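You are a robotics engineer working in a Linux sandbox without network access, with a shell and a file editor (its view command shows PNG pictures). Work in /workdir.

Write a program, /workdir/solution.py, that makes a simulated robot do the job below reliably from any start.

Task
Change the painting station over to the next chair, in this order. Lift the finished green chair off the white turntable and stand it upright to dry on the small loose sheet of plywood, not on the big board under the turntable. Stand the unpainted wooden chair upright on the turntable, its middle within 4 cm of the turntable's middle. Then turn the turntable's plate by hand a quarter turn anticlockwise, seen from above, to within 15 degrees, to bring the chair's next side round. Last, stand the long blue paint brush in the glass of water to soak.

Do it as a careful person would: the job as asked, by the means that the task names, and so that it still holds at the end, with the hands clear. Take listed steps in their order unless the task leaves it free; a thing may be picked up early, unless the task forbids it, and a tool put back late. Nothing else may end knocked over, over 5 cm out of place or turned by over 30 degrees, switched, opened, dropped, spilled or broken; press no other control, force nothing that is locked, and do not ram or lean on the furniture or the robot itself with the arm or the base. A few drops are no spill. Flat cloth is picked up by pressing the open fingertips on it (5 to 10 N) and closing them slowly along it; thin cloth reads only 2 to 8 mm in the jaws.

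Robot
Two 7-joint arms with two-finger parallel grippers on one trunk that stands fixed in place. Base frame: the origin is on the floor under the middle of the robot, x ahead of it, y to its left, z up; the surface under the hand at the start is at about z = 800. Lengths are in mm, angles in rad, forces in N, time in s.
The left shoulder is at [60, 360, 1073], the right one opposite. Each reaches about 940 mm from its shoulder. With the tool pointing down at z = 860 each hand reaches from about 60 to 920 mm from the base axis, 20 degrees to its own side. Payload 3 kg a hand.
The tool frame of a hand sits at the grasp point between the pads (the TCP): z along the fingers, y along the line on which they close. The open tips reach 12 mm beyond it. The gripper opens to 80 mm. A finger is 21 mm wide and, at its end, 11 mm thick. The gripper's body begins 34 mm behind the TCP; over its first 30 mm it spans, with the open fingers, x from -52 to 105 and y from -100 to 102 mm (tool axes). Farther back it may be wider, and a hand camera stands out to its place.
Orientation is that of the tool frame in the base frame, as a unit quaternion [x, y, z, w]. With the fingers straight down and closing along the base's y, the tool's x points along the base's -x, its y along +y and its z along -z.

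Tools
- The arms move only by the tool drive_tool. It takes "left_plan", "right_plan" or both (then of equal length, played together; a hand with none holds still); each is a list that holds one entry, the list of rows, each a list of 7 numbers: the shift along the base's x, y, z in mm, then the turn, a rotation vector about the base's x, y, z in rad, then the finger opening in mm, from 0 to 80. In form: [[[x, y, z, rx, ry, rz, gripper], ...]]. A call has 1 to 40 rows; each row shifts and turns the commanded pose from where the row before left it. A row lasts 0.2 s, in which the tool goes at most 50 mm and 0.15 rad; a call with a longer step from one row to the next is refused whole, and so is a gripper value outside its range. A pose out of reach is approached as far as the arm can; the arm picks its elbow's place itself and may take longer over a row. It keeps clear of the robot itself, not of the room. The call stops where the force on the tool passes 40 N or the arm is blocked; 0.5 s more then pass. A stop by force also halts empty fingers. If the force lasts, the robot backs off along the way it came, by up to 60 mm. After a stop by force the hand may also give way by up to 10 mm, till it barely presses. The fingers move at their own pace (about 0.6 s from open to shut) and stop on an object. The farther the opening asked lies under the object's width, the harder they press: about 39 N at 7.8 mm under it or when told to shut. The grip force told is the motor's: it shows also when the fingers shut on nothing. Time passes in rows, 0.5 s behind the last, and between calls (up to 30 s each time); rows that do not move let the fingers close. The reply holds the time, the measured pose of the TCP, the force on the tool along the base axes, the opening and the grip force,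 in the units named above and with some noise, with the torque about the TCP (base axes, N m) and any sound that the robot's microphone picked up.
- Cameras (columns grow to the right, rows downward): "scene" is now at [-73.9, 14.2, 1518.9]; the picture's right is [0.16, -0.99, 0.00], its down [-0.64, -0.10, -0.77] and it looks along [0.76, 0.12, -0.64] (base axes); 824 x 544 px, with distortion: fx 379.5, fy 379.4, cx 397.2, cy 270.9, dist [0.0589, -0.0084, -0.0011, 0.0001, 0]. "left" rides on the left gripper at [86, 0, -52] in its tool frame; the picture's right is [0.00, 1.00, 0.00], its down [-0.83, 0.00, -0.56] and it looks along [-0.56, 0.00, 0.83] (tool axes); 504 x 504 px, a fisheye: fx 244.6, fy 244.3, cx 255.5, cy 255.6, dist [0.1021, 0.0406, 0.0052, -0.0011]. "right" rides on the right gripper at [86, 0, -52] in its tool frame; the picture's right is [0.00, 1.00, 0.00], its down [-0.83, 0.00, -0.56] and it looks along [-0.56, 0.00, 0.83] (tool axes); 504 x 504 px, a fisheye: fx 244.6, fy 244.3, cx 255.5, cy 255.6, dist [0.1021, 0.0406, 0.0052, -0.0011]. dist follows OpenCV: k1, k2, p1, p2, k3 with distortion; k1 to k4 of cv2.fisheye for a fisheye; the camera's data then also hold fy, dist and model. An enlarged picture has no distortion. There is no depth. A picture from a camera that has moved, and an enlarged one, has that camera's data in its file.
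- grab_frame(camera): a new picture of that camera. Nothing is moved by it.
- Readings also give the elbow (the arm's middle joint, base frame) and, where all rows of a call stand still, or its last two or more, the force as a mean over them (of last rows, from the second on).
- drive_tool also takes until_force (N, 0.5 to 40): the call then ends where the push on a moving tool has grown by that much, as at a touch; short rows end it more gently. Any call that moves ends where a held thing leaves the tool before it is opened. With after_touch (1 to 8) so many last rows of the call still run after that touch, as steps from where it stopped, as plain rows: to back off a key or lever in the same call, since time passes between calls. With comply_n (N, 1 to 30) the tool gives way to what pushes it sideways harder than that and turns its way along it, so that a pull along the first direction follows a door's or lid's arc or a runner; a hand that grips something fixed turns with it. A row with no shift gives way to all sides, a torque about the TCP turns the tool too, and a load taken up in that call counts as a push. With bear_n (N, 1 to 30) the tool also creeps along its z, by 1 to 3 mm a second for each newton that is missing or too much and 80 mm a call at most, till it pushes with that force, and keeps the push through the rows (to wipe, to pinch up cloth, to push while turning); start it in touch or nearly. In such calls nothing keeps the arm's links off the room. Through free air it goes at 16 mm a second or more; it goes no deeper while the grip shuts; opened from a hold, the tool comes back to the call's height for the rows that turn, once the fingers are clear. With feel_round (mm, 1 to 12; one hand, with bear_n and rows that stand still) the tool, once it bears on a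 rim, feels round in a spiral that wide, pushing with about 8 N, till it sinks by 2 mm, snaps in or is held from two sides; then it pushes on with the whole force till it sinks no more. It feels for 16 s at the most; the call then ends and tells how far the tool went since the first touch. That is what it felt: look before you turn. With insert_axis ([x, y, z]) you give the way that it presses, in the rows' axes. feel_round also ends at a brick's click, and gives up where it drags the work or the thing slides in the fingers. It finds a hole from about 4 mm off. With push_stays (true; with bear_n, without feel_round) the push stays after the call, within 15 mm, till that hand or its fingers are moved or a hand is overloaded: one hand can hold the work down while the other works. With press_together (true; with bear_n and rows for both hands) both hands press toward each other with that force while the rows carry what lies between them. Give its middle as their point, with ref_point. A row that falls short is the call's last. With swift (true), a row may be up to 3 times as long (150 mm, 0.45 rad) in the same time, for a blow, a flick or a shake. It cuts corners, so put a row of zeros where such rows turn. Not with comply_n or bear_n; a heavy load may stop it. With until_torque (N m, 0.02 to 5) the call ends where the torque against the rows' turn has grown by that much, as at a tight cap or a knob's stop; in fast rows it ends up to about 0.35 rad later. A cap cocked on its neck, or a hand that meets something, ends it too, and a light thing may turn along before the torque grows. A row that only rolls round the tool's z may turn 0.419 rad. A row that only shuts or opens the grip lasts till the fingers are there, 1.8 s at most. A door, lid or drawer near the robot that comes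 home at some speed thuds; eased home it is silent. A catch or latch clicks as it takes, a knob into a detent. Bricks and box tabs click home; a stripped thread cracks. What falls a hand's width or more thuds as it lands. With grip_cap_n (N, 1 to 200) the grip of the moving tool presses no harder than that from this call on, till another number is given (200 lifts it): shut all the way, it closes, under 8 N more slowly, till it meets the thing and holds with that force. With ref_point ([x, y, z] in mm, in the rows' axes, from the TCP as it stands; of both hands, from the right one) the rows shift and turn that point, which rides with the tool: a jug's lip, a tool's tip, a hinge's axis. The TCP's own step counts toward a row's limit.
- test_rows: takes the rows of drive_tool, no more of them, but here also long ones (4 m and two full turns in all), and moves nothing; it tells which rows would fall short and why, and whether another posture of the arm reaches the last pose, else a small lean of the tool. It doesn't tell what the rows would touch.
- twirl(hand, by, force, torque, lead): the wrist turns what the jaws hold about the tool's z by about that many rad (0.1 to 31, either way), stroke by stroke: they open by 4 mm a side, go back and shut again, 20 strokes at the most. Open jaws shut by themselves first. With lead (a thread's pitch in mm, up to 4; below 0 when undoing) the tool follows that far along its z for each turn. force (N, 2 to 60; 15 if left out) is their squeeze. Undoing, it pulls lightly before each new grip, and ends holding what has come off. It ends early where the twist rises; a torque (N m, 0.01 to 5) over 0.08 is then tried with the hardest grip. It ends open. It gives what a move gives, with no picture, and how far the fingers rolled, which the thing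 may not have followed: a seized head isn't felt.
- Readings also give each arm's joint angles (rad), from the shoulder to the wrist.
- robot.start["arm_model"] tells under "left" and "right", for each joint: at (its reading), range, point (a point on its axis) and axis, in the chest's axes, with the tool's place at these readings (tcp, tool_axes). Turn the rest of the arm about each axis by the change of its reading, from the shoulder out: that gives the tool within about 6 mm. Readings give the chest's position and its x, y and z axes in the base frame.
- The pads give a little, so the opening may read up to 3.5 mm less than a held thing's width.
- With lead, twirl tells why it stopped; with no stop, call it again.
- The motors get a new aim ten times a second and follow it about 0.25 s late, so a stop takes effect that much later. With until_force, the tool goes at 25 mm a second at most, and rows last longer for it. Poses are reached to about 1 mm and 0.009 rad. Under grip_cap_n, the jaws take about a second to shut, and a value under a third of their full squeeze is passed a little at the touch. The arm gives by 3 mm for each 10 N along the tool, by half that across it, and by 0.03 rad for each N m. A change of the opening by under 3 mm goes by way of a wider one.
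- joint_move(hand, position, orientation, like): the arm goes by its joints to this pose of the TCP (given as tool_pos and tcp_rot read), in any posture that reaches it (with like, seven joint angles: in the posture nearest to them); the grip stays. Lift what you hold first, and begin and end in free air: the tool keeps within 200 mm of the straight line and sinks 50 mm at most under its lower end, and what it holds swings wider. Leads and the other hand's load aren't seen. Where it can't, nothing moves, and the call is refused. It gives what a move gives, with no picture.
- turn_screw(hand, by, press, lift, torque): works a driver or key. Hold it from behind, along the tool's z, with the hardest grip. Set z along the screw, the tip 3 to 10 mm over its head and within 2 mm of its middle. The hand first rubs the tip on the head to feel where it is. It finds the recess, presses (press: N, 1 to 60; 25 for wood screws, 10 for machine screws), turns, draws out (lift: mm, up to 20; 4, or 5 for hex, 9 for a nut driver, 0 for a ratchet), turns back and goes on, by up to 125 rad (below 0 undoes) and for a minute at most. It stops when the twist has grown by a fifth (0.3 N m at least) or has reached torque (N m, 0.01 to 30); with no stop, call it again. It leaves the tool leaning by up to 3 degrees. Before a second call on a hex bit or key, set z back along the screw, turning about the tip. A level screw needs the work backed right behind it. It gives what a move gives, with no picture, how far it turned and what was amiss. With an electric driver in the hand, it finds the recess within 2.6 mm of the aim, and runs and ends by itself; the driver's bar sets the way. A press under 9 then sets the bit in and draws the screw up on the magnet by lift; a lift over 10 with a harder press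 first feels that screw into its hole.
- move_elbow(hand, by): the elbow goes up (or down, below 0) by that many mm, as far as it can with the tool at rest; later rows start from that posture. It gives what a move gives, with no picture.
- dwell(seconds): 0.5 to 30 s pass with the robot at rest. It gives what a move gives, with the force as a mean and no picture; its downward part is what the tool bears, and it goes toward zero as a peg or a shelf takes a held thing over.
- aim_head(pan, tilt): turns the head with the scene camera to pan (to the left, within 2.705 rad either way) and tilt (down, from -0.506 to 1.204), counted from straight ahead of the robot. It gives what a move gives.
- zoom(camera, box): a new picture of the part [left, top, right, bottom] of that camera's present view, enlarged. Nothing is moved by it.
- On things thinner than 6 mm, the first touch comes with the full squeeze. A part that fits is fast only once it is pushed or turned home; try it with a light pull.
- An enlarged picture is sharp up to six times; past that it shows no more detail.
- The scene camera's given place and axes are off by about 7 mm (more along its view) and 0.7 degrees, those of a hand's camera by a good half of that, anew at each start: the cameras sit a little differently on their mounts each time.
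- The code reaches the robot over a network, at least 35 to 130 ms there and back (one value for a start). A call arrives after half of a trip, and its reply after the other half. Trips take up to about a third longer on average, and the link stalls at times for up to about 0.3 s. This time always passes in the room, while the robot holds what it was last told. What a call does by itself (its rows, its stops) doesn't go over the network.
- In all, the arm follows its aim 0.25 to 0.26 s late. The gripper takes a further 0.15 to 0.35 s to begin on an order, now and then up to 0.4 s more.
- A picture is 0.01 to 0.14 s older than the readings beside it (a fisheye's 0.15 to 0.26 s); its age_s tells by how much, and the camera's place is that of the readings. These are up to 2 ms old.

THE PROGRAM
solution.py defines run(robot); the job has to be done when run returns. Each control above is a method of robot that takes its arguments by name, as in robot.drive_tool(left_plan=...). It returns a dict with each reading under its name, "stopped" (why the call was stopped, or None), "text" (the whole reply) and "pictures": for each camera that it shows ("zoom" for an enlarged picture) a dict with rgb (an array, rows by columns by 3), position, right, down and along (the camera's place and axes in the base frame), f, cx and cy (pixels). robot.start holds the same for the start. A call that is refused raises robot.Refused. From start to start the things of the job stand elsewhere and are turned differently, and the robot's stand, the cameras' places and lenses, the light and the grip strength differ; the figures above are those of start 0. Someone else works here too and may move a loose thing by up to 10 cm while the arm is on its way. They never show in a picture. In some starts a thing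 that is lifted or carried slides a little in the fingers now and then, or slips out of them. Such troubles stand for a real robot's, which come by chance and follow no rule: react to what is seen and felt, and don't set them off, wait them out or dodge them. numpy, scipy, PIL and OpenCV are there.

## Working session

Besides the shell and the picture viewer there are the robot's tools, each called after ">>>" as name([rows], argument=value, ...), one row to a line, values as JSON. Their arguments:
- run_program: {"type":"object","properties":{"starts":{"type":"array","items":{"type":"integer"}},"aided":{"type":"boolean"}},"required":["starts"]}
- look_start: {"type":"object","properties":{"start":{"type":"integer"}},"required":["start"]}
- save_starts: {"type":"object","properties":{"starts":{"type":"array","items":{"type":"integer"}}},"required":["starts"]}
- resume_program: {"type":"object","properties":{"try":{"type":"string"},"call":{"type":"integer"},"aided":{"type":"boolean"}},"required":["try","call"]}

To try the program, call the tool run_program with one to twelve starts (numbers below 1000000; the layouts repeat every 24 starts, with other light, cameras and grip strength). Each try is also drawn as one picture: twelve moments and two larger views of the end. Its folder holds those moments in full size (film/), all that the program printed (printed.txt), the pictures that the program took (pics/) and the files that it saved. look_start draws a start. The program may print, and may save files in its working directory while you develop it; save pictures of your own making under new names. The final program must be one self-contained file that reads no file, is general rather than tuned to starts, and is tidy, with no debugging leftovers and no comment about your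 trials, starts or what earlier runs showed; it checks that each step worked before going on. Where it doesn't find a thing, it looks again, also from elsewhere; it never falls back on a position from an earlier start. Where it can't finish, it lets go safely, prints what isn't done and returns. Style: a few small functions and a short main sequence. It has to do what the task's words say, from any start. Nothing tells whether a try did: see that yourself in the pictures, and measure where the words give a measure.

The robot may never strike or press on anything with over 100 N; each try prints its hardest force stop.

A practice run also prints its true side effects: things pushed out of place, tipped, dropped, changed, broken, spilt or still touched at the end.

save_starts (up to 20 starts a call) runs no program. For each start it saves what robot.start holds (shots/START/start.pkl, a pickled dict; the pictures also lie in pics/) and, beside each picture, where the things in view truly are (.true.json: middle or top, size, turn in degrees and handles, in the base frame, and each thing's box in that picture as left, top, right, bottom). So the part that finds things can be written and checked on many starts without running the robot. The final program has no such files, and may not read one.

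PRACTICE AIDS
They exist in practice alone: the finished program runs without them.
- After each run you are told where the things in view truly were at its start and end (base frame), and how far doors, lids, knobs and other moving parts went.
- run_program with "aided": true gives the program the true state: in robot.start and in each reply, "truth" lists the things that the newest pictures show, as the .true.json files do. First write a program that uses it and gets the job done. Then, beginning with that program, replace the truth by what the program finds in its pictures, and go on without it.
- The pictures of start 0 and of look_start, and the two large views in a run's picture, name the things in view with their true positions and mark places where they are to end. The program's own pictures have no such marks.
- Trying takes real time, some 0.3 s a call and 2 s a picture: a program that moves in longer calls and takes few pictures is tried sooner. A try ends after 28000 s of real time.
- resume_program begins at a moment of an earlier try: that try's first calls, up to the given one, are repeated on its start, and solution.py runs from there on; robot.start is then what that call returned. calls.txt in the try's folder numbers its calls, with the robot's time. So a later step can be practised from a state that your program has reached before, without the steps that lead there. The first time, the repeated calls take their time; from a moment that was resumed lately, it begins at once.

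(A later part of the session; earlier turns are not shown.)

View /workdir/dev/m0.png

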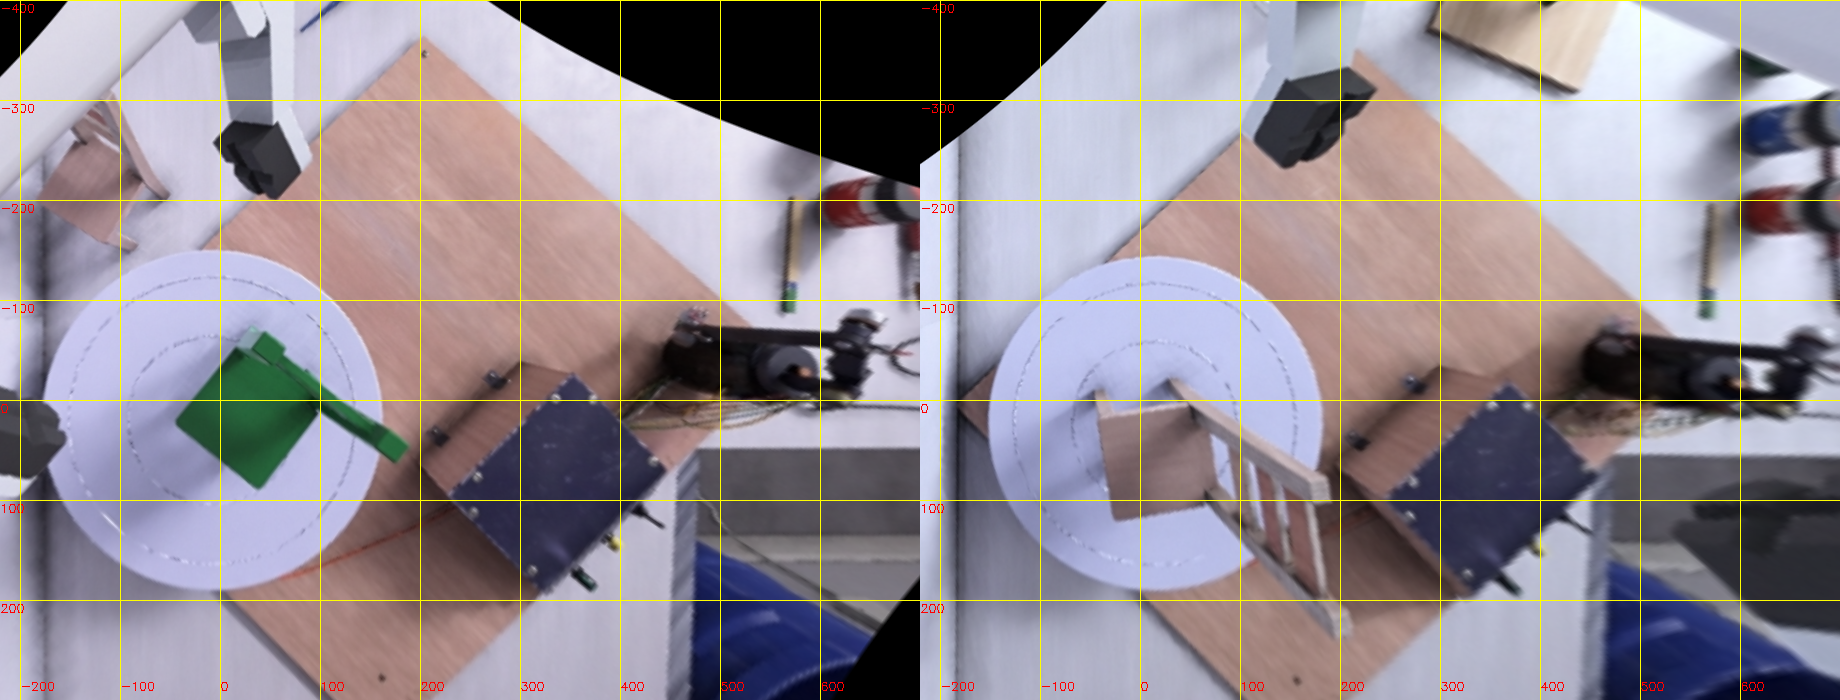

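```bash
cd /workdir; wc -l src/*.py dev/*.py | tail -50; cat src/a_geom.py src/b_arm.py
```

```text
   182 src/c_things.py
   199 src/d_vision.py
    37 src/e_find.py
    92 src/f_station.py
   146 src/g_eyes.py
   211 src/h_hand.py
    78 src/m_main.py
    22 dev/bench.py
    22 dev/cam.py
    22 dev/chk.py
    49 dev/exp1.py
    21 dev/exp2.py
    10 dev/exp3.py
    12 dev/exph.py
    56 dev/fitchair.py
  1193 dev/lib.py
     1 dev/model0.py
    11 dev/mont.py
     9 dev/show.py
    18 dev/sim.py
    14 dev/summ.py
     9 dev/t1.py
    13 dev/t10.py
    18 dev/t11.py
     7 dev/t12.py
    47 dev/t13.py
     8 dev/t14.py
    45 dev/t15.py
     7 dev/t16.py
    18 dev/t17.py
    14 dev/t18.py
     6 dev/t19.py
     9 dev/t2.py
     7 dev/t20.py
     8 dev/t21.py
    15 dev/t22.py
    29 dev/t23.py
     9 dev/t24.py
    18 dev/t25.py
    27 dev/t3.py
     4 dev/t4.py
    23 dev/t5.py
    14 dev/t6.py
    18 dev/t7.py
     9 dev/t8.py
    18 dev/t9.py
    25 dev/tips.py
    55 dev/util.py
    58 dev/z_debug.py
  3191 total
"""Changes the painting station over to the next chair. Lengths in mm, poses as 4x4 matrices."""
import copy
import itertools
from collections import namedtuple
from contextlib import suppress

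import cv2
import numpy as np
from scipy.spatial import ConvexHull
from scipy.spatial.distance import cdist
from scipy.spatial.transform import Rotation

X, Y, Z = np.eye(3)
CROSS = np.cross(np.eye(3), np.eye(3)[:, None]).reshape(3, 9)
TABLE_Z, SHEET_Z, PLATE_Z = 800.0, 809.0, 880.0
PLATE_RADIUS, GLASS_RADIUS, GLASS_HEIGHT = 140.0, 39.0, 92.0
HIGH = PLATE_Z + 185  # above everything on the table


class Failed(Exception):
    """A step could not be done."""


# ---------------------------------------------------------------- geometry

def unit(v):
    return v / (np.linalg.norm(v, axis=-1, keepdims=True) + 1e-12)


def pose(position=(0, 0, 0), turn=(0, 0, 0)):
    """Pose (or poses) from a position and a rotation vector."""
    position, turn = np.broadcast_arrays(np.array(position, float), np.array(turn, float))
    angle = np.linalg.norm(turn, axis=-1)[..., None, None] + 1e-12
    K = (turn @ CROSS).reshape(turn.shape + (3,)) / angle
    T = np.zeros(position.shape[:-1] + (4, 4))
    T[..., :3, :3], T[..., :3, 3], T[..., 3, 3] = np.eye(3) + np.sin(angle) * K + (1 - np.cos(angle)) * K @ K, position, 1
    return T


def spin(axis, degrees):
    return pose(turn=np.multiply.outer(np.radians(degrees), axis))


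def frame(position, y, z):
    """Pose with the given z axis and, as nearly as may be, the given y axis."""
    x = unit(np.cross(y, z))
    return np.vstack([np.column_stack([x, np.cross(unit(z), x), unit(z), position]), [0, 0, 0, 1]])


def moved(T, points):
    return points @ np.swapaxes(T[..., :3, :3], -1, -2) + T[..., None, :3, 3]


def rotation_vector(R):
    sines = R.reshape(R.shape[:-2] + (9,)) @ CROSS.T / 2
    cosine = (np.trace(R, axis1=-2, axis2=-1) - 1) / 2
    if cosine.min() < -0.9999:
        return Rotation.from_matrix(R).as_rotvec()
    return unit(sines) * np.arctan2(np.linalg.norm(sines, axis=-1), cosine)[..., None]


def turn_between(A, B):
    """Rotation vector, in base axes, that takes A's orientation to B's."""
    return rotation_vector(B[..., :3, :3] @ np.swapaxes(A[..., :3, :3], -1, -2))


def heading(T):
    """Degrees by which a pose is turned about the vertical."""
    return np.degrees(np.arctan2(T[1, 0], T[0, 0]))


def line(A, B, step=20.0, step_turn=0.08):
    """Evenly spaced poses from A (left out) to B; for rows of poses, equally many in each row."""
    A, B = np.broadcast_arrays(A, B)
    shift, turn = (B - A)[..., None, :3, 3], turn_between(A, B)[..., None, :]
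    count = int(max(np.linalg.norm(shift, axis=-1).max() / step, np.linalg.norm(turn, axis=-1).max() / step_turn)) + 1
    share = np.arange(1, count + 1)[:, None] / count
    return pose(A[..., None, :3, 3] + share * shift, share * turn) @ pose(turn=turn_between(np.eye(4), A)[..., None, :])


def hoisted(T, points, level):
    """The poses raised, where need be, till none of their points is under the level."""
    return pose(np.maximum(0, level - moved(T, points)[..., 2].min(-1))[..., None] * Z) @ T


def cheapest(costs, surcharge, rivals=5):
    """Index and sum of the least cost plus surcharge(index), among the first few that have a finite one."""
    totals = {}
    for i in np.argsort(costs):
        if len(totals) >= rivals or costs[i] >= min(totals.values(), default=np.inf):
            break
        total = costs[i] + surcharge(i)
        if np.isfinite(total):
            totals[i] = total
    return min(totals.items(), key=lambda item: item[1], default=(None, np.inf))


def grid(*axes):
    return np.stack(np.meshgrid(*axes, indexing='ij'), -1).reshape(-1, len(axes))


def box_skin(low, high, step):
    """Points on the surface of a box."""
    points = grid(*[np.linspace(a, b, int(abs(b - a) / step) + 2) for a, b in zip(low, high)])
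    return points[(np.isclose(points, low) | np.isclose(points, high)).any(1)]


# ---------------------------------------------------------------- the arm

PALM = np.vstack([box_skin((-34, -102, -100), (34, 102, -34), 17), box_skin((-52, -25, -100), (-34, 25, -34), 25),
                  box_skin((50, -22, -85), (105, 22, -34), 18)])


def fingers(opening):
    """Points on both fingers, in the tool frame."""
    one = np.vstack([box_skin((-10.5, 0, -8), (10.5, 11, 12), 11), box_skin((-10.5, 4, -34), (10.5, 24, -20), 14)])
    one = one + Y * opening / 2
    return np.vstack([one, one * (1, -1, 1)])


HAND = np.vstack([PALM, fingers(80)])


class Arm:
    """Kinematics of one arm and its moves; the robot's last reply is kept in `state`."""

    def __init__(self, robot, side):
        model = robot.start['arm_model'][side]
        chest = np.array(robot.start['chest position'])
        self.robot, self.side, self.state, self.opening = robot, side, robot.start, 80.0
        self.home, self.axes = np.array(model['at']), unit(np.array(model['axis']))
        self.points = model['point'] + chest
        self.low, self.high = np.array(model['range']).T + [[0.06], [-0.06]]
        self.low[3] = 0.52
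        self.tool_home = frame(model['tcp'] + chest, *np.array(model['tool_axes'])[1:])
        self.shoulder, self.wall = self.points[0], None

    def read(self, name):
        return np.array(self.state[f'{self.side}_{name}'])

    @property
    def tool(self):
        return pose(self.read('tool_pos'), Rotation.from_quat(self.read('tcp_rot')).as_rotvec())

    @property
    def joints(self):
        return self.read('joint angles')

    def forward(self, q):
        """Tool poses, joint places and joint axes for rows of joint angles."""
        links = pose(self.points, (q - self.home)[..., None] * self.axes) @ pose(-self.points)
        for j in range(1, 7):
            links[:, j] = links[:, j - 1] @ links[:, j]
        return links[:, 6] @ self.tool_home, moved(links, self.points[:, None])[:, :, 0], (links[..., :3, :3] @ self.axes[..., None])[..., 0]

    def solve(self, targets, q, rounds=6, relax=0.0):
        """Joint angles near q that reach the targets, and which do; relax draws them off the limits and the wall."""
        for _ in range(rounds):
            tool, places, axes = self.forward(q)
            error = np.hstack([(targets[:, :3, 3] - tool[:, :3, 3]) / 300, turn_between(tool, targets)])
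            J = np.concatenate([np.cross(axes, tool[:, None, :3, 3] - places) / 300, axes], 2).transpose(0, 2, 1)
            wish = relax * (np.clip(q, self.low + 0.5, self.high - 0.5) - q - q * (0, 0, 0.4, 0, 0.1, 0, 0))
            if relax and self.wall is not None:
                crowded = np.clip(1.8 - (places[:, 3:4] - self.wall[:3, 3]) @ self.wall[:3, 1] / 100, 0, 1)
                wish[:, :3] += relax * crowded * (np.cross(axes[:, :3], places[:, 3:4] - places[:, :3]) @ self.wall[:3, 1]) / 200
            damping = (1e-4 + 0.05 * (error ** 2).sum(1))[:, None, None] * np.eye(6)
            step = wish + (J.mT @ np.linalg.solve(J @ J.mT + damping, error[..., None] - J @ wish[..., None]))[..., 0]
            q = np.clip(q + step / np.maximum(1, np.abs(step).max(1, keepdims=True) / 0.5), self.low, self.high)
        return q, np.linalg.norm(error, axis=1) < 0.006

    def strain(self, q):
        """How awkward the postures are."""
        tight = np.maximum(0, 1 - np.minimum(q - self.low, self.high - q) / 0.4)
        return (tight ** 2).sum(-1) + 0.15 * q[..., 2] ** 2 + 0.08 * q[..., 4] ** 2

    def postures(self, targets):
        """For each target the easiest posture, and its strain (inf where out of reach)."""
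        seeds = np.tile(self.home, (3 * len(targets), 1))
        seeds[:, 6] = np.tile(self.low[6] + np.array([0.15, 0.5, 0.85]) * (self.high[6] - self.low[6]), len(targets))
        goals = np.repeat(targets, 3, 0)
        q, reached = self.solve(goals, self.solve(goals, seeds, 24, 0.4)[0])
        strain = np.where(reached, self.strain(q), np.inf).reshape(-1, 3)
        return q.reshape(-1, 3, 7)[np.arange(len(targets)), strain.argmin(1)], strain.min(1)

    def follow(self, q, stops):
        """Joint angles along straight moves from postures q through rows of stops, and each way's effort (or inf)."""
        paths = np.concatenate([line(a, b, 35, 0.14) for a, b in zip(stops, stops[1:])], 1)
        tracks = np.tile(np.broadcast_to(q, (len(paths), 7))[:, None], (1, paths.shape[1] + 1, 1))
        able = np.ones(len(paths), bool)
        for k in range(paths.shape[1]):
            if able.any():
                tracks[able, k + 1], reached = self.solve(paths[able, k], tracks[able, k], 4)
                able[able] = reached
        steps = np.linalg.norm(np.diff(tracks, axis=1), axis=2)
        return tracks, np.where(able & (steps.max(1) < 0.7), self.strain(tracks).max(1) + 0.15 * steps.sum(1), np.inf)

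    def balls(self, q):
        """Centres and radii of balls that cover the arm from the upper arm to the flange."""
        tool, places, axes = self.forward(q)
        elbow, wrist, last, along = places[:, 3], places[:, 5], places[:, 6], tool[:, :3, 2]
        centres = [places[:, 2], elbow + 30 * axes[:, 3], elbow - 30 * axes[:, 3], wrist + 35 * axes[:, 5],
                   wrist - 35 * axes[:, 5]] + [elbow + s * (wrist - elbow) for s in (0.25, 0.5, 0.75)]
        centres += [tool[:, :3, 3] - back * along for back in (130, 170, 210, 240)]
        return np.stack(centres, 1), np.array([65, 65, 65, 58, 58, 78, 78, 78, 52, 52, 52, 50])

    def call(self, name, **arguments):
        try:
            self.state = getattr(self.robot, name)(**arguments)
        except self.robot.Refused as refusal:
            raise Failed(f'a move was refused: {refusal}') from None
        return self.state['stopped']

    def drive(self, path, **options):
        """Leads the tool through the poses; returns why it was stopped, or None."""
        for first in range(0, len(path), 40):
            poses = np.concatenate([[self.tool], path[first:first + 40]])
            rows = np.c_[np.diff(poses[:, :3, 3], axis=0), turn_between(poses[:-1], poses[1:]),
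                         np.full(len(poses) - 1, self.opening)]
            if self.call('drive_tool', **{f'{self.side}_plan': [rows.tolist()]}, **options):
                return self.state['stopped']
        return None

    def go(self, target, step=20.0, **options):
        return self.drive(line(self.tool, target, step), **options)

    def reach(self, target, step=20.0, **options):
        """Like go, but the tool has to get there."""
        if self.go(target, step, **options):
            raise Failed(f"the hand was stopped: {self.state['stopped']}")
        if np.linalg.norm(moved(self.tool, HAND) - moved(target, HAND), axis=1).max() > 8:
            raise Failed('the arm fell short of a pose')

    def grip(self, opening, **options):
        """Moves the fingers and returns the opening that they reach."""
        self.opening = float(opening)
        self.call('drive_tool', **{f'{self.side}_plan': [[[0.0] * 6 + [self.opening]] * 6]}, **options)
        return float(self.read('width'))

    def swing(self, goal):
        """Goes to a posture along the straight way of the joints."""
        start = self.joints
        hops = int(np.abs(goal - start).max() / 0.9) + 1
        for q in np.linspace(start, goal, hops + 1)[1:]:
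            tool = self.forward(q[None])[0][0]
            if self.call('joint_move', hand=self.side, position=tool[:3, 3].tolist(), like=q.tolist(),
                         orientation=Rotation.from_matrix(tool[:3, :3]).as_quat().tolist()):
                raise Failed(f"the arm was stopped on its way: {self.state['stopped']}")
```

```bash
cd /workdir; cat src/c_things.py src/d_vision.py
```

```text
# ---------------------------------------------------------------- shapes of the things

# The tool's pose on a thing, the opening to come with, the width that the jaws should read, and a cost.
Grasp = namedtuple('Grasp', 'tool opening width cost')


def box(low, high):
    return grid(*zip(low, high))


def ring(radius, z, count=36):
    angles = np.arange(count) * 2 * np.pi / count
    return np.c_[radius * np.cos(angles), radius * np.sin(angles), np.full(count, z)]


def slab(x0, x1, *levels):
    """Corners of a part from x0 to x1 wide, given by levels (z, least y, greatest y)."""
    return np.array([(x, y, z) for x in (x0, x1) for z, *ys in levels for y in ys], float)


def creases(corners, step):
    """Points along the sharp edges of a convex part, each with the edge's direction."""
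    hull, points = ConvexHull(corners), []
    for i, j in zip(np.repeat(range(len(hull.simplices)), 3), hull.neighbors.ravel()):
        if i < j and hull.equations[i, :3] @ hull.equations[j, :3] < 0.8:
            a, b = corners[np.intersect1d(hull.simplices[i], hull.simplices[j])]
            count = int(np.linalg.norm(b - a) / step) + 1
            points += [(a + (b - a) * (k + 0.5) / count, unit(b - a)) for k in range(count)]
    return np.array(points)


class Thing:
    """A shape of convex parts, with its pose once it has been seen.

    probes: (points, the cue that they should show, weight); heart: (point, cue) that is sure to show;
    steps: mm and degrees between the poses that a search tries; rests: the ways in which it may lie;
    sure: the score from which a sighting is believed; outlined: whether its outline is fitted too.
    """

    def __init__(self, name, parts, probes=(), heart=None, steps=(4, 360), sure=0.5, outlined=True,
                 grasps=(), rests=(np.eye(4),), bars=()):
        self.name, self.probes, self.heart, self.steps, self.sure = name, probes, heart, steps, sure
        self.outlined, self.grasps, self.rests, self.bars, self.pose = outlined, list(grasps), rests, np.array(bars), None
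        self.corners = np.vstack(parts)
        self.edges = np.vstack([creases(part, np.ptp(self.corners, axis=0).sum() / 70) for part in parts])
        self.faces = [np.unique(ConvexHull(part).equations.round(4), axis=0) for part in parts]

    def shift(self, A, B):
        """How far the thing's corners lie apart between two poses; a round thing's turn doesn't count."""
        points = self.corners if self.steps[1] < 360 else np.zeros((1, 3))
        return np.linalg.norm(moved(A, points) - moved(B, points), axis=-1).max(-1)

    def distance(self, points):
        """How far the points lie outside the thing."""
        local = self.pose[:3, :3].T @ (points.reshape(-1, 3) - self.pose[:3, 3]).T
        gaps = np.maximum(self.corners.min(0)[:, None] - local, local - self.corners.max(0)[:, None]).max(0)
        near = gaps < 110
        gaps[near] = np.min([(faces[:, :3] @ local[:, near] + faces[:, 3:]).max(0) for faces in self.faces], axis=0)
        return gaps.reshape(points.shape[:-1])

    def covers(self, eye, points):
        """Which rays from the eye through the points meet the thing; all in its own frame."""
        met = np.zeros(len(points), bool)
        for faces in self.faces:
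            slope = (points - eye) @ faces[:, :3].T
            reach = -(faces[:, :3] @ eye + faces[:, 3]) / np.where(slope == 0, 1e-9, slope)
            met |= np.where(slope < 0, reach, 0).max(1) < np.where(slope >= 0, reach, np.inf).min(1)
        return met


def mirrored(parts, axis=X):
    return parts + [part * (1 - 2 * axis) for part in parts]


def back_y(z):
    """Middle of a chair's leaning back at a height."""
    return -25.7 - 0.158 * (z - 70)


def make_chair(name, cue):
    """A chair that faces along its y, with its origin on the floor."""
    parts = [box((-34, -28, 60.5), (34, 43, 69.5))]
    parts += mirrored([box((24, 31.5, 0), (33.5, 41.5, 60.5)), slab(24, 33.3, (0, -29, -20), (69.5, -31.2, -20.2)),
                       slab(24, 33, (69.5, -31.2, -20.2), (167, -45.2, -37))])
    rails = (105.5, 130.5, 153)
    parts += [slab(-24, 24, *[(h, back_y(h) - 2, back_y(h) + 2) for h in (z - 7, z + 7)]) for z in rails]
    legs = grid((-28.5, 28.5), (-25, 36.5), (12, 30, 48))
    back = np.vstack([grid((-28.5, 28.5), [0], (85, 105, 125, 145, 162)), grid((-12, 12), [0], rails)])
    back += np.outer(back_y(back[:, 2]), Y)
    air = np.array([(x, back_y(z), z) for x, z in [(0, 85), (-10, 85), (10, 85), (0, 180), (-20, 184), (20, 184)]])
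    air = np.vstack([air, grid((-54, 54), [-34], (110, 150)), grid((-20, 20), (-8, -62), (135, 160))])
    probes = [(legs, cue, 0.3), (back, cue, 0.5), (grid((-22, 0, 22), (-10, 30), [68]), cue, 0.2), (air, cue, -0.5)]
    rests = [np.eye(4), spin(Y, 90), spin(Y, -90), spin(X, 96), spin(X, -129), spin(X, -90)]
    rests += [spin(axis, tilt) for tilt in (18, 36, 54, 72) for axis in (X, -X, Y, -Y)]
    bars = [[(28.5, back_y(z), z) for z in zs] for zs in ((72, 120), (120, 167))] + [[(34, -28, 65), (34, 43, 65)]]
    bars = mirrored([np.array(bar) for bar in bars + [[(28.5, y, 0), (28.5, y, 58)] for y in (-25, 36.5)]])
    bars += [[(-24, y, z), (24, y, z)] for y, z in [(43, 65), (-28, 65)] + [(back_y(z), z) for z in rails]]
    return Thing(name, parts, probes, (np.array([0, 8, 67]), cue.replace('wood', 'warm')), (6, 10), 0.65,
                 grasps=chair_grasps(), rests=rests, bars=bars)


def chair_grasps():
    """Grasps on one post, across both posts and across the seat, from above and from aside."""
    up, front, grasps = unit(Z - 0.158 * Y), unit(Y + 0.158 * Z), []
    for lean in np.radians(range(0, 91, 15)):
        c, s = np.cos(lean), np.sin(lean)
        for side in (-1, 1):
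            grasps.append((frame((side * 28, back_y(153), 153), front, -c * up - s * side * X), 44, 8, 0.0))
            grasps.append((frame((0, back_y(150), 150) - 2 * s * side * front, X, -c * up - s * side * front), 80, 67, 0.3))
        if 0.4 < lean < 1.4:
            grasps.append((frame((0, 29, 63), X, -c * Z - s * Y), 80, 67, 0.5))
    return [Grasp(tool @ spin(Z, roll), *rest) for tool, *rest in grasps for roll in (0, 180)]


def make_brush():
    """A brush along its x, bristles at the positive end."""
    def rod(*stations):
        return np.vstack([ring(radius, x, 6)[:, [2, 0, 1]] for x, radius in stations])

    def on_axis(*xs):
        return grid(xs, [0], [0])

    handle = np.linspace(-106, 51, 14)
    probes = [(on_axis(*handle), 'blue', 0.6), (grid(handle[::2], (-13, 13), [0]), 'blue', -0.5),
              (on_axis(-114, -120, -132, 59, 65, 75), 'blue', -0.3), (on_axis(92, 98, 104), 'warm', 0.4),
              (grid((90, 102), (-13, 13), [0]), 'warm', -0.12), (on_axis(62, 72, 82), 'warm', -0.12)]
    grasps = [Grasp(pose((x, 0, -3)) @ spin(Y, pitch) @ frame((-10.5 * np.sign(pitch), 0, 12), Y * flip, -Z), 34, 6, cost + abs(pitch) / 30)
              for x, cost in ((-37, 0.0), (-55, 0.5), (-20, 0.4), (-75, 1.5), (5, 0.4), (35, 0.6), (60, 0.9), (80, 1.3))
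              for pitch in (0, -15, 15, -30, 30) for flip in (1, -1)]
    return Thing('brush', [rod((-111, 1.3), (-66, 2.4), (28, 4.1), (94, 2.8), (112.5, 0.8))], probes,
                 (np.zeros(3), 'blue'), (3, 3), 0.7, False, grasps)


def make_sheet():
    def border(margin):
        a, b = 112.5 + margin, 82 + margin
        return np.vstack([grid(np.linspace(-100, 100, 6), (-b, b), [9]), grid((-a, a), np.linspace(-70, 70, 5), [9])])

    probes = [(border(-9), 'warm', 0.7), (grid((-60, 0, 60), (-35, 35), [9]), 'warm', 0.3), (border(14), 'warm', -1.3)]
    return Thing('plywood sheet', [box((-112.5, -82, 0), (112.5, 82, 9))], probes, (9 * Z, 'warm'), (10, 6), 0.75)


def make_glass():
    probes = [(ring(GLASS_RADIUS - 0.7, GLASS_HEIGHT - 1), 'thin line', 0.9), (ring(48, GLASS_HEIGHT, 18), 'thin line', -0.4),
              (ring(29, GLASS_HEIGHT, 12), 'thin line', -0.2), (ring(24, 66, 10), 'water', 0.5), (ring(62, 66, 14), 'water', -0.5)]
    return Thing('glass', [np.vstack([ring(36, 0, 12), ring(GLASS_RADIUS + 2, GLASS_HEIGHT, 12)])], probes,
                 steps=(3, 360), sure=0.75, outlined=False)


def make_turntable():
    probes = [(ring(120, 16), 'blue', 0.8), (ring(70, 80, 12), 'blue', -1.5), (ring(PLATE_RADIUS - 12, 80, 24), 'pale', 0.4),
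              (ring(PLATE_RADIUS + 12, 80, 24), 'warm', 0.4), (ring(PLATE_RADIUS, 74), 'edge', 0.6),
              (ring(PLATE_RADIUS - 25, 80, 24), 'edge', -0.4)]
    return Thing('turntable', [np.vstack([ring(PLATE_RADIUS, 78), ring(PLATE_RADIUS, 64)])], probes, steps=(5, 360), sure=0.68)


def make_wall():
    """The wall on the right, which runs along its x; its y points into the room."""
    along = np.linspace(150, 800, 40)
    return Thing('wall', [box((-2000, -500, -900), (3000, 0, 2000))],
                 [(grid(along, [0], [0]), 'crease', 1.0), (grid(along, [45], [0]), 'crease', -0.3)])


def make_pads():
    """The black pads of the open fingers, in the tool frame."""
    inside = grid((-5, 5), (-45, 45), (0, 6))
    outside = np.vstack([grid([0], (-34, 34, -56, 56), [4]), grid([12], (-46, 46), [14]), grid([-12], (-44, 44), [-6])])
    return Thing('finger pads', mirrored([box((-9, 40.3, -4.1), (9, 49, 10))], Y),
                 [(inside, 'black', 1), (outside, 'black', -0.7)])


def make_hand(opening):
    """What the hand hides from its own camera."""
    finger = [box((-12, -2, -10), (12, 14, 14)), slab(-13, 13, (-36, 0, 34), (-8, -2, 17))]
    return Thing('hand', mirrored([part + Y * opening / 2 for part in finger], Y) + [box((-60, -140, -110), (36, 140, -35))])



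# The brush's poses when it leans on the rim of the glass, in the glass's frame.
SOAKING = np.concatenate([spin(Z, np.arange(0, 360, 4)) @ pose((foot, 0, 9)) @ spin(Y, slope) @ pose(-112.5 * X)
                          for foot, slope in ((33, 50), (31, 53), (26, 56), (18, 60), (8, 65))])

# ---------------------------------------------------------------- seeing

def ramp(values, low, high):
    return np.clip((values - low) / (high - low), 0, 1)


def disc(size):
    return cv2.getStructuringElement(cv2.MORPH_ELLIPSE, (size, size))


def log_channels(rgb):
    return cv2.split(np.log(cv2.GaussianBlur(rgb.astype(np.float32), (0, 0), 0.7) + 12))


def colour_cast(rgb):
    """How much redder than blue the picture's white things look."""
    r, g, b = [channel[rgb[..., 2] <= 250] for channel in log_channels(rgb)]
    return float(np.percentile((r - b)[r + g + b >= np.percentile(r + g + b, 55)], 35))


def grain(colour):
    """The way in which edges run near each pixel: cosine and sine of twice their angle, faded where they are weak."""
    dx, dy = [cv2.Sobel(colour, cv2.CV_32F, *order, scale=0.125) for order in ((1, 0), (0, 1))]
    xx, yy, xy = [cv2.GaussianBlur((a * b).sum(2), (0, 0), 2) for a, b in ((dx, dx), (dy, dy), (dx, dy))]
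    return cv2.merge([yy - xx, -2 * xy]) / (xx + yy + 0.012 ** 2)[..., None]


def cue_maps(rgb, cast):
    """Maps from 0 to 1 of what each pixel looks like, and the colour channels in which edges are sought."""
    r, g, b = log_channels(rgb)
    light, warm = (r + g + b) / 3, r - b - cast
    warm = np.where(rgb[..., 2] > 250, np.minimum(warm, 0), np.where(rgb[..., 0] > 252, 1.5, 1) * warm).astype(np.float32)
    white = np.abs(warm) < 0.08
    white &= light >= np.percentile(light[white], 30)
    light, green, teal, sky = [channel - np.median(channel[white]) for channel in
                               (light, g - (r + b) / 2, cv2.blur(g - r, (3, 3)), cv2.blur(b - g, (3, 3)))]
    greenness, colour = green - np.abs(warm) / 2, cv2.merge([light * 0.5, warm * 1.5, green])
    change = np.linalg.norm(cv2.morphologyEx(cv2.blur(colour, (3, 3)), cv2.MORPH_GRADIENT, disc(7)), axis=2)
    maps = {'edge': ramp(change, 0.04, 0.15),
            'warm': ramp(warm, 0.08, 0.2) * ramp(-greenness, -0.15, -0.05),
            'wood': ramp(warm, 0.05, 0.13) * ramp(-greenness, -0.15, -0.05),
            'blue': ramp(-warm, 0.15, 0.45) * ramp(-greenness, -0.1, 0),
            'green': ramp(greenness, 0.05, 0.25),
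            'black': ramp(-light, 0.55, 1.0),
            'pale': ramp(-np.abs(warm + 0.05), -0.25, -0.15) * ramp(light, -0.8, -0.5),
            'water': ramp(teal, 0.015, 0.04) * ramp(-teal, -0.2, -0.14) * ramp(-np.abs(sky - 0.02), -0.1, -0.06),
            'thin line': ramp(cv2.morphologyEx(light, cv2.MORPH_BLACKHAT, disc(9)), 0.03, 0.35) ** 0.7,
            'crease': ramp(cv2.morphologyEx(cv2.blur(light, (3, 3)), cv2.MORPH_BLACKHAT, disc(25)), 0, 0.8) ** 0.6
            * cv2.erode(ramp(-np.abs(warm), -0.25, -0.12), disc(11)),
            'grain': grain(colour)}
    return maps, colour


class View:
    """A hand camera's picture; `mount` corrects the camera's given pose, `clear` marks the pixels that tell."""

    def __init__(self, picture, cast, mount=np.eye(4)):
        self.maps, self.colour = cue_maps(picture['rgb'], cast)
        self.picture, self.camera = picture, frame(picture['position'], picture['down'], picture['along']) @ mount
        self.centre, self.focal = np.float32([[picture['cx'], picture['cy']], [picture['f'], picture['fy']]])
        size = self.colour.shape[:2]
        off = np.abs(np.indices(size).T / size - 0.5).T
        self.clear = np.float32((off.max(0) < 0.488) & (np.hypot(*off) < 0.56))

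    def bend(self, angle):
        """The fisheye's radius in the picture, in focal lengths, for rays at these angles."""
        return angle * np.polyval(np.float32([*self.picture['dist'][::-1], 1]), angle * angle)

    def project(self, points):
        local = moved(np.linalg.inv(self.camera), points).astype(np.float32)
        radius = np.hypot(local[..., 0], local[..., 1]) + 1e-6
        return self.centre + self.focal * local[..., :2] * (self.bend(np.arctan2(radius, local[..., 2])) / radius)[..., None]

    def past(self, *things):
        """The same view without the pixels that the things cover."""
        rows, columns = self.clear.shape
        flat = (grid(np.arange(1, rows, 3), np.arange(1, columns, 3))[:, ::-1] - self.centre) / self.focal
        angles = np.linspace(0, 1.6, 50)
        angle = np.interp(np.linalg.norm(flat, axis=1, keepdims=True), self.bend(angles), angles)
        rays, hidden = np.c_[unit(flat) * np.sin(angle), np.cos(angle)], np.zeros(len(flat), bool)
        for thing in things:
            camera = np.linalg.solve(thing.pose, self.camera)
            hidden |= thing.covers(camera[:3, 3], moved(camera, rays))
        hidden = cv2.resize(np.uint8(hidden).reshape(len(range(1, rows, 3)), -1), (columns, rows))
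        view = copy.copy(self)
        view.clear = self.clear * (1 - cv2.dilate(hidden, disc(5)))
        return view

    def shows(self, points):
        return sample(self.clear, self.project(points[:, None]))[:, 0] > 0.5

    def share(self, thing, at):
        """How much of the thing is in view at that pose."""
        return self.shows(moved(at, thing.edges[:, 0])).mean()


def sample(image, uv):
    """The image's values at rows of pixel places."""
    return np.concatenate([cv2.remap(image, rows.astype(np.float32), None, cv2.INTER_LINEAR)
                           for rows in np.array_split(uv, len(uv) // 30000 + 1)])


def rate(view, thing, poses, every=1):
    """How well the thing's probes match the picture at each pose; about 1 at best."""
    if len(poses) > 5000:
        return np.concatenate([rate(view, thing, half, every) for half in np.array_split(poses, 2)])
    total = 0.0
    for points, cue, weight in thing.probes:
        uv = view.project(moved(poses, points[::every]))
        clear = sample(view.clear, uv)
        total = total + weight * (sample(view.maps[cue], uv) * clear).mean(1) / (0.25 + 0.75 * clear.mean(1))
    if len(thing.bars):
        a, b = np.moveaxis(view.project(moved(poses, thing.bars.reshape(-1, 3))).reshape(len(poses), -1, 2, 2), 2, 0)
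        dx, dy = np.moveaxis(b - a, -1, 0)
        way = np.stack([dx * dx - dy * dy, 2 * dx * dy], -1) / (dx * dx + dy * dy + 30)[..., None]
        seen = sum(sample(view.maps['grain'], a + share * (b - a)) for share in ((0.5,) if every > 1 else (0.25, 0.75)))
        total = total + (seen * way).sum(2).mean(1) / (1 if every > 1 else 2) * BARW[0]
    return total
BARW=[1.0]


def polish(view, thing, start, spread):
    """Best-rated pose near start, and its rating; spread gives the freedom along and about the thing's axes."""
    noise, mean = np.random.default_rng(0).normal(size=(7, 160, 6)), np.zeros(6)
    for draws in noise:
        steps = mean + draws * spread
        best = steps[np.argsort(rate(view, thing, start @ pose(steps[:, :3], steps[:, 3:])))[-20:]]
        mean, spread = best.mean(0), best.std(0) * 1.15
    found = start @ pose(mean[:3], mean[3:])
    return found, rate(view, thing, found[None])[0]


def likeliest(view, thing, poses, count):
    """The best-rated poses, no two of them alike."""
    if len(poses) > 20000:
        poses = poses[np.argsort(rate(view, thing, poses, 4))[-20000:]]
    poses, picked = poses[np.argsort(-rate(view, thing, poses))[:3000]], []
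    while len(poses) and len(picked) < count:
        picked.append(poses[0])
        poses = poses[thing.shift(poses, poses[0]) > 25]
    return picked


def silhouette(view, thing, at):
    """Visible points of the thing's outline, and for each a point just outside it, in the thing's frame."""
    eye = np.linalg.solve(at, view.camera[:, 3])[:3]
    points, along = thing.edges[:, 0], thing.edges[:, 1]
    side = 0.7 * unit(np.cross(along, points - eye))
    one, other = thing.covers(eye, points + side), thing.covers(eye, points - side)
    keep = (one != other) & view.shows(moved(at, points))
    return points[keep], (points + np.where(one[:, None], -side, side))[keep]


def fit(view, thing, start, spread, pivot=np.eye(4), reaches=(8, 6, 4, 3, 2, 2)):
    """Draws the thing's outline onto the picture's edges; returns the pose and the share of the outline found.

    spread: the freedom along and about the axes of the pivot, a frame on the thing; reaches: pixels searched.
    """
    def changed(by):
        return start @ pivot @ pose(by[..., :3], by[..., 3:]) @ np.linalg.inv(pivot)

    step, nudges = np.zeros(6), np.diag([0.5] * 3 + [0.005] * 3)
    for reach in reaches:
        at = changed(step)
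        points, outside = silhouette(view, thing, at)
        if len(points) < 12:
            return start, 0.0
        uv = view.project(moved(at, points))
        normal = unit(view.project(moved(at, outside)) - uv)
        offsets = np.arange(-reach - 1, reach + 1.1, 0.5)
        profile = sample(view.colour, uv[:, None] + offsets[:, None] * normal[:, None])
        strength, offsets = np.linalg.norm(profile[:, 4:] - profile[:, :-4], axis=2), offsets[2:-2]
        vote = (strength * np.exp(-0.3 * (offsets / reach) ** 2) + 1e-4) ** 8
        miss = vote @ offsets / vote.sum(1)
        clear = ramp(strength.max(1), 0.03, 0.12)
        weight = clear / (1 + (3 * miss / reach) ** 2) / reach ** 2
        J = ((view.project(moved(changed(step + nudges), points)) - uv) * normal).sum(2).T / nudges.diagonal()
        prior = np.diag(1 / (np.array(spread) + 1e-6) ** 2)
        step = step + np.linalg.solve(J.T * weight @ J + prior, J.T * weight @ miss - prior @ step)
    return changed(step), float(np.mean(clear * (np.abs(miss) < 1)))


def calibrate(picture, tool):
    """Correction of the hand camera's given pose, from where its picture shows the open finger pads."""
    view, pads = View(picture, colour_cast(picture['rgb'])), make_pads()
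    near = likeliest(view, pads, tool @ pose(grid(*[np.arange(-9, 9.1, 1.5)] * 3)), 1)[0]
    seen, share = fit(view, pads, near, (5, 5, 5, 0.004, 0.004, 0.004), reaches=(10, 10, 8, 6, 4, 3, 2, 2))
    return np.linalg.inv(view.camera) @ tool @ np.linalg.inv(seen) @ view.camera, share


def find_wall(view, shoulder, hand):
    """Pose of the wall, from the dark crease where it meets the table, to the right of the hand."""
    wall, origin = make_wall(), shoulder * (1, 1, 0) + TABLE_Z * Z
    turns, offsets = grid(np.arange(-70, 70.1, 1), np.arange(100, 520, 6)).T
    poses = pose(origin) @ spin(Z, turns) @ pose(-offsets[:, None] * Y)
    poses = poses[np.einsum('na,na->n', hand - poses[:, :3, 3], poses[:, :3, 1]) > 70]
    return polish(view, wall, likeliest(view, wall, poses, 1)[0], np.array([0, 5, 0, 0, 0, 0.01]))
```

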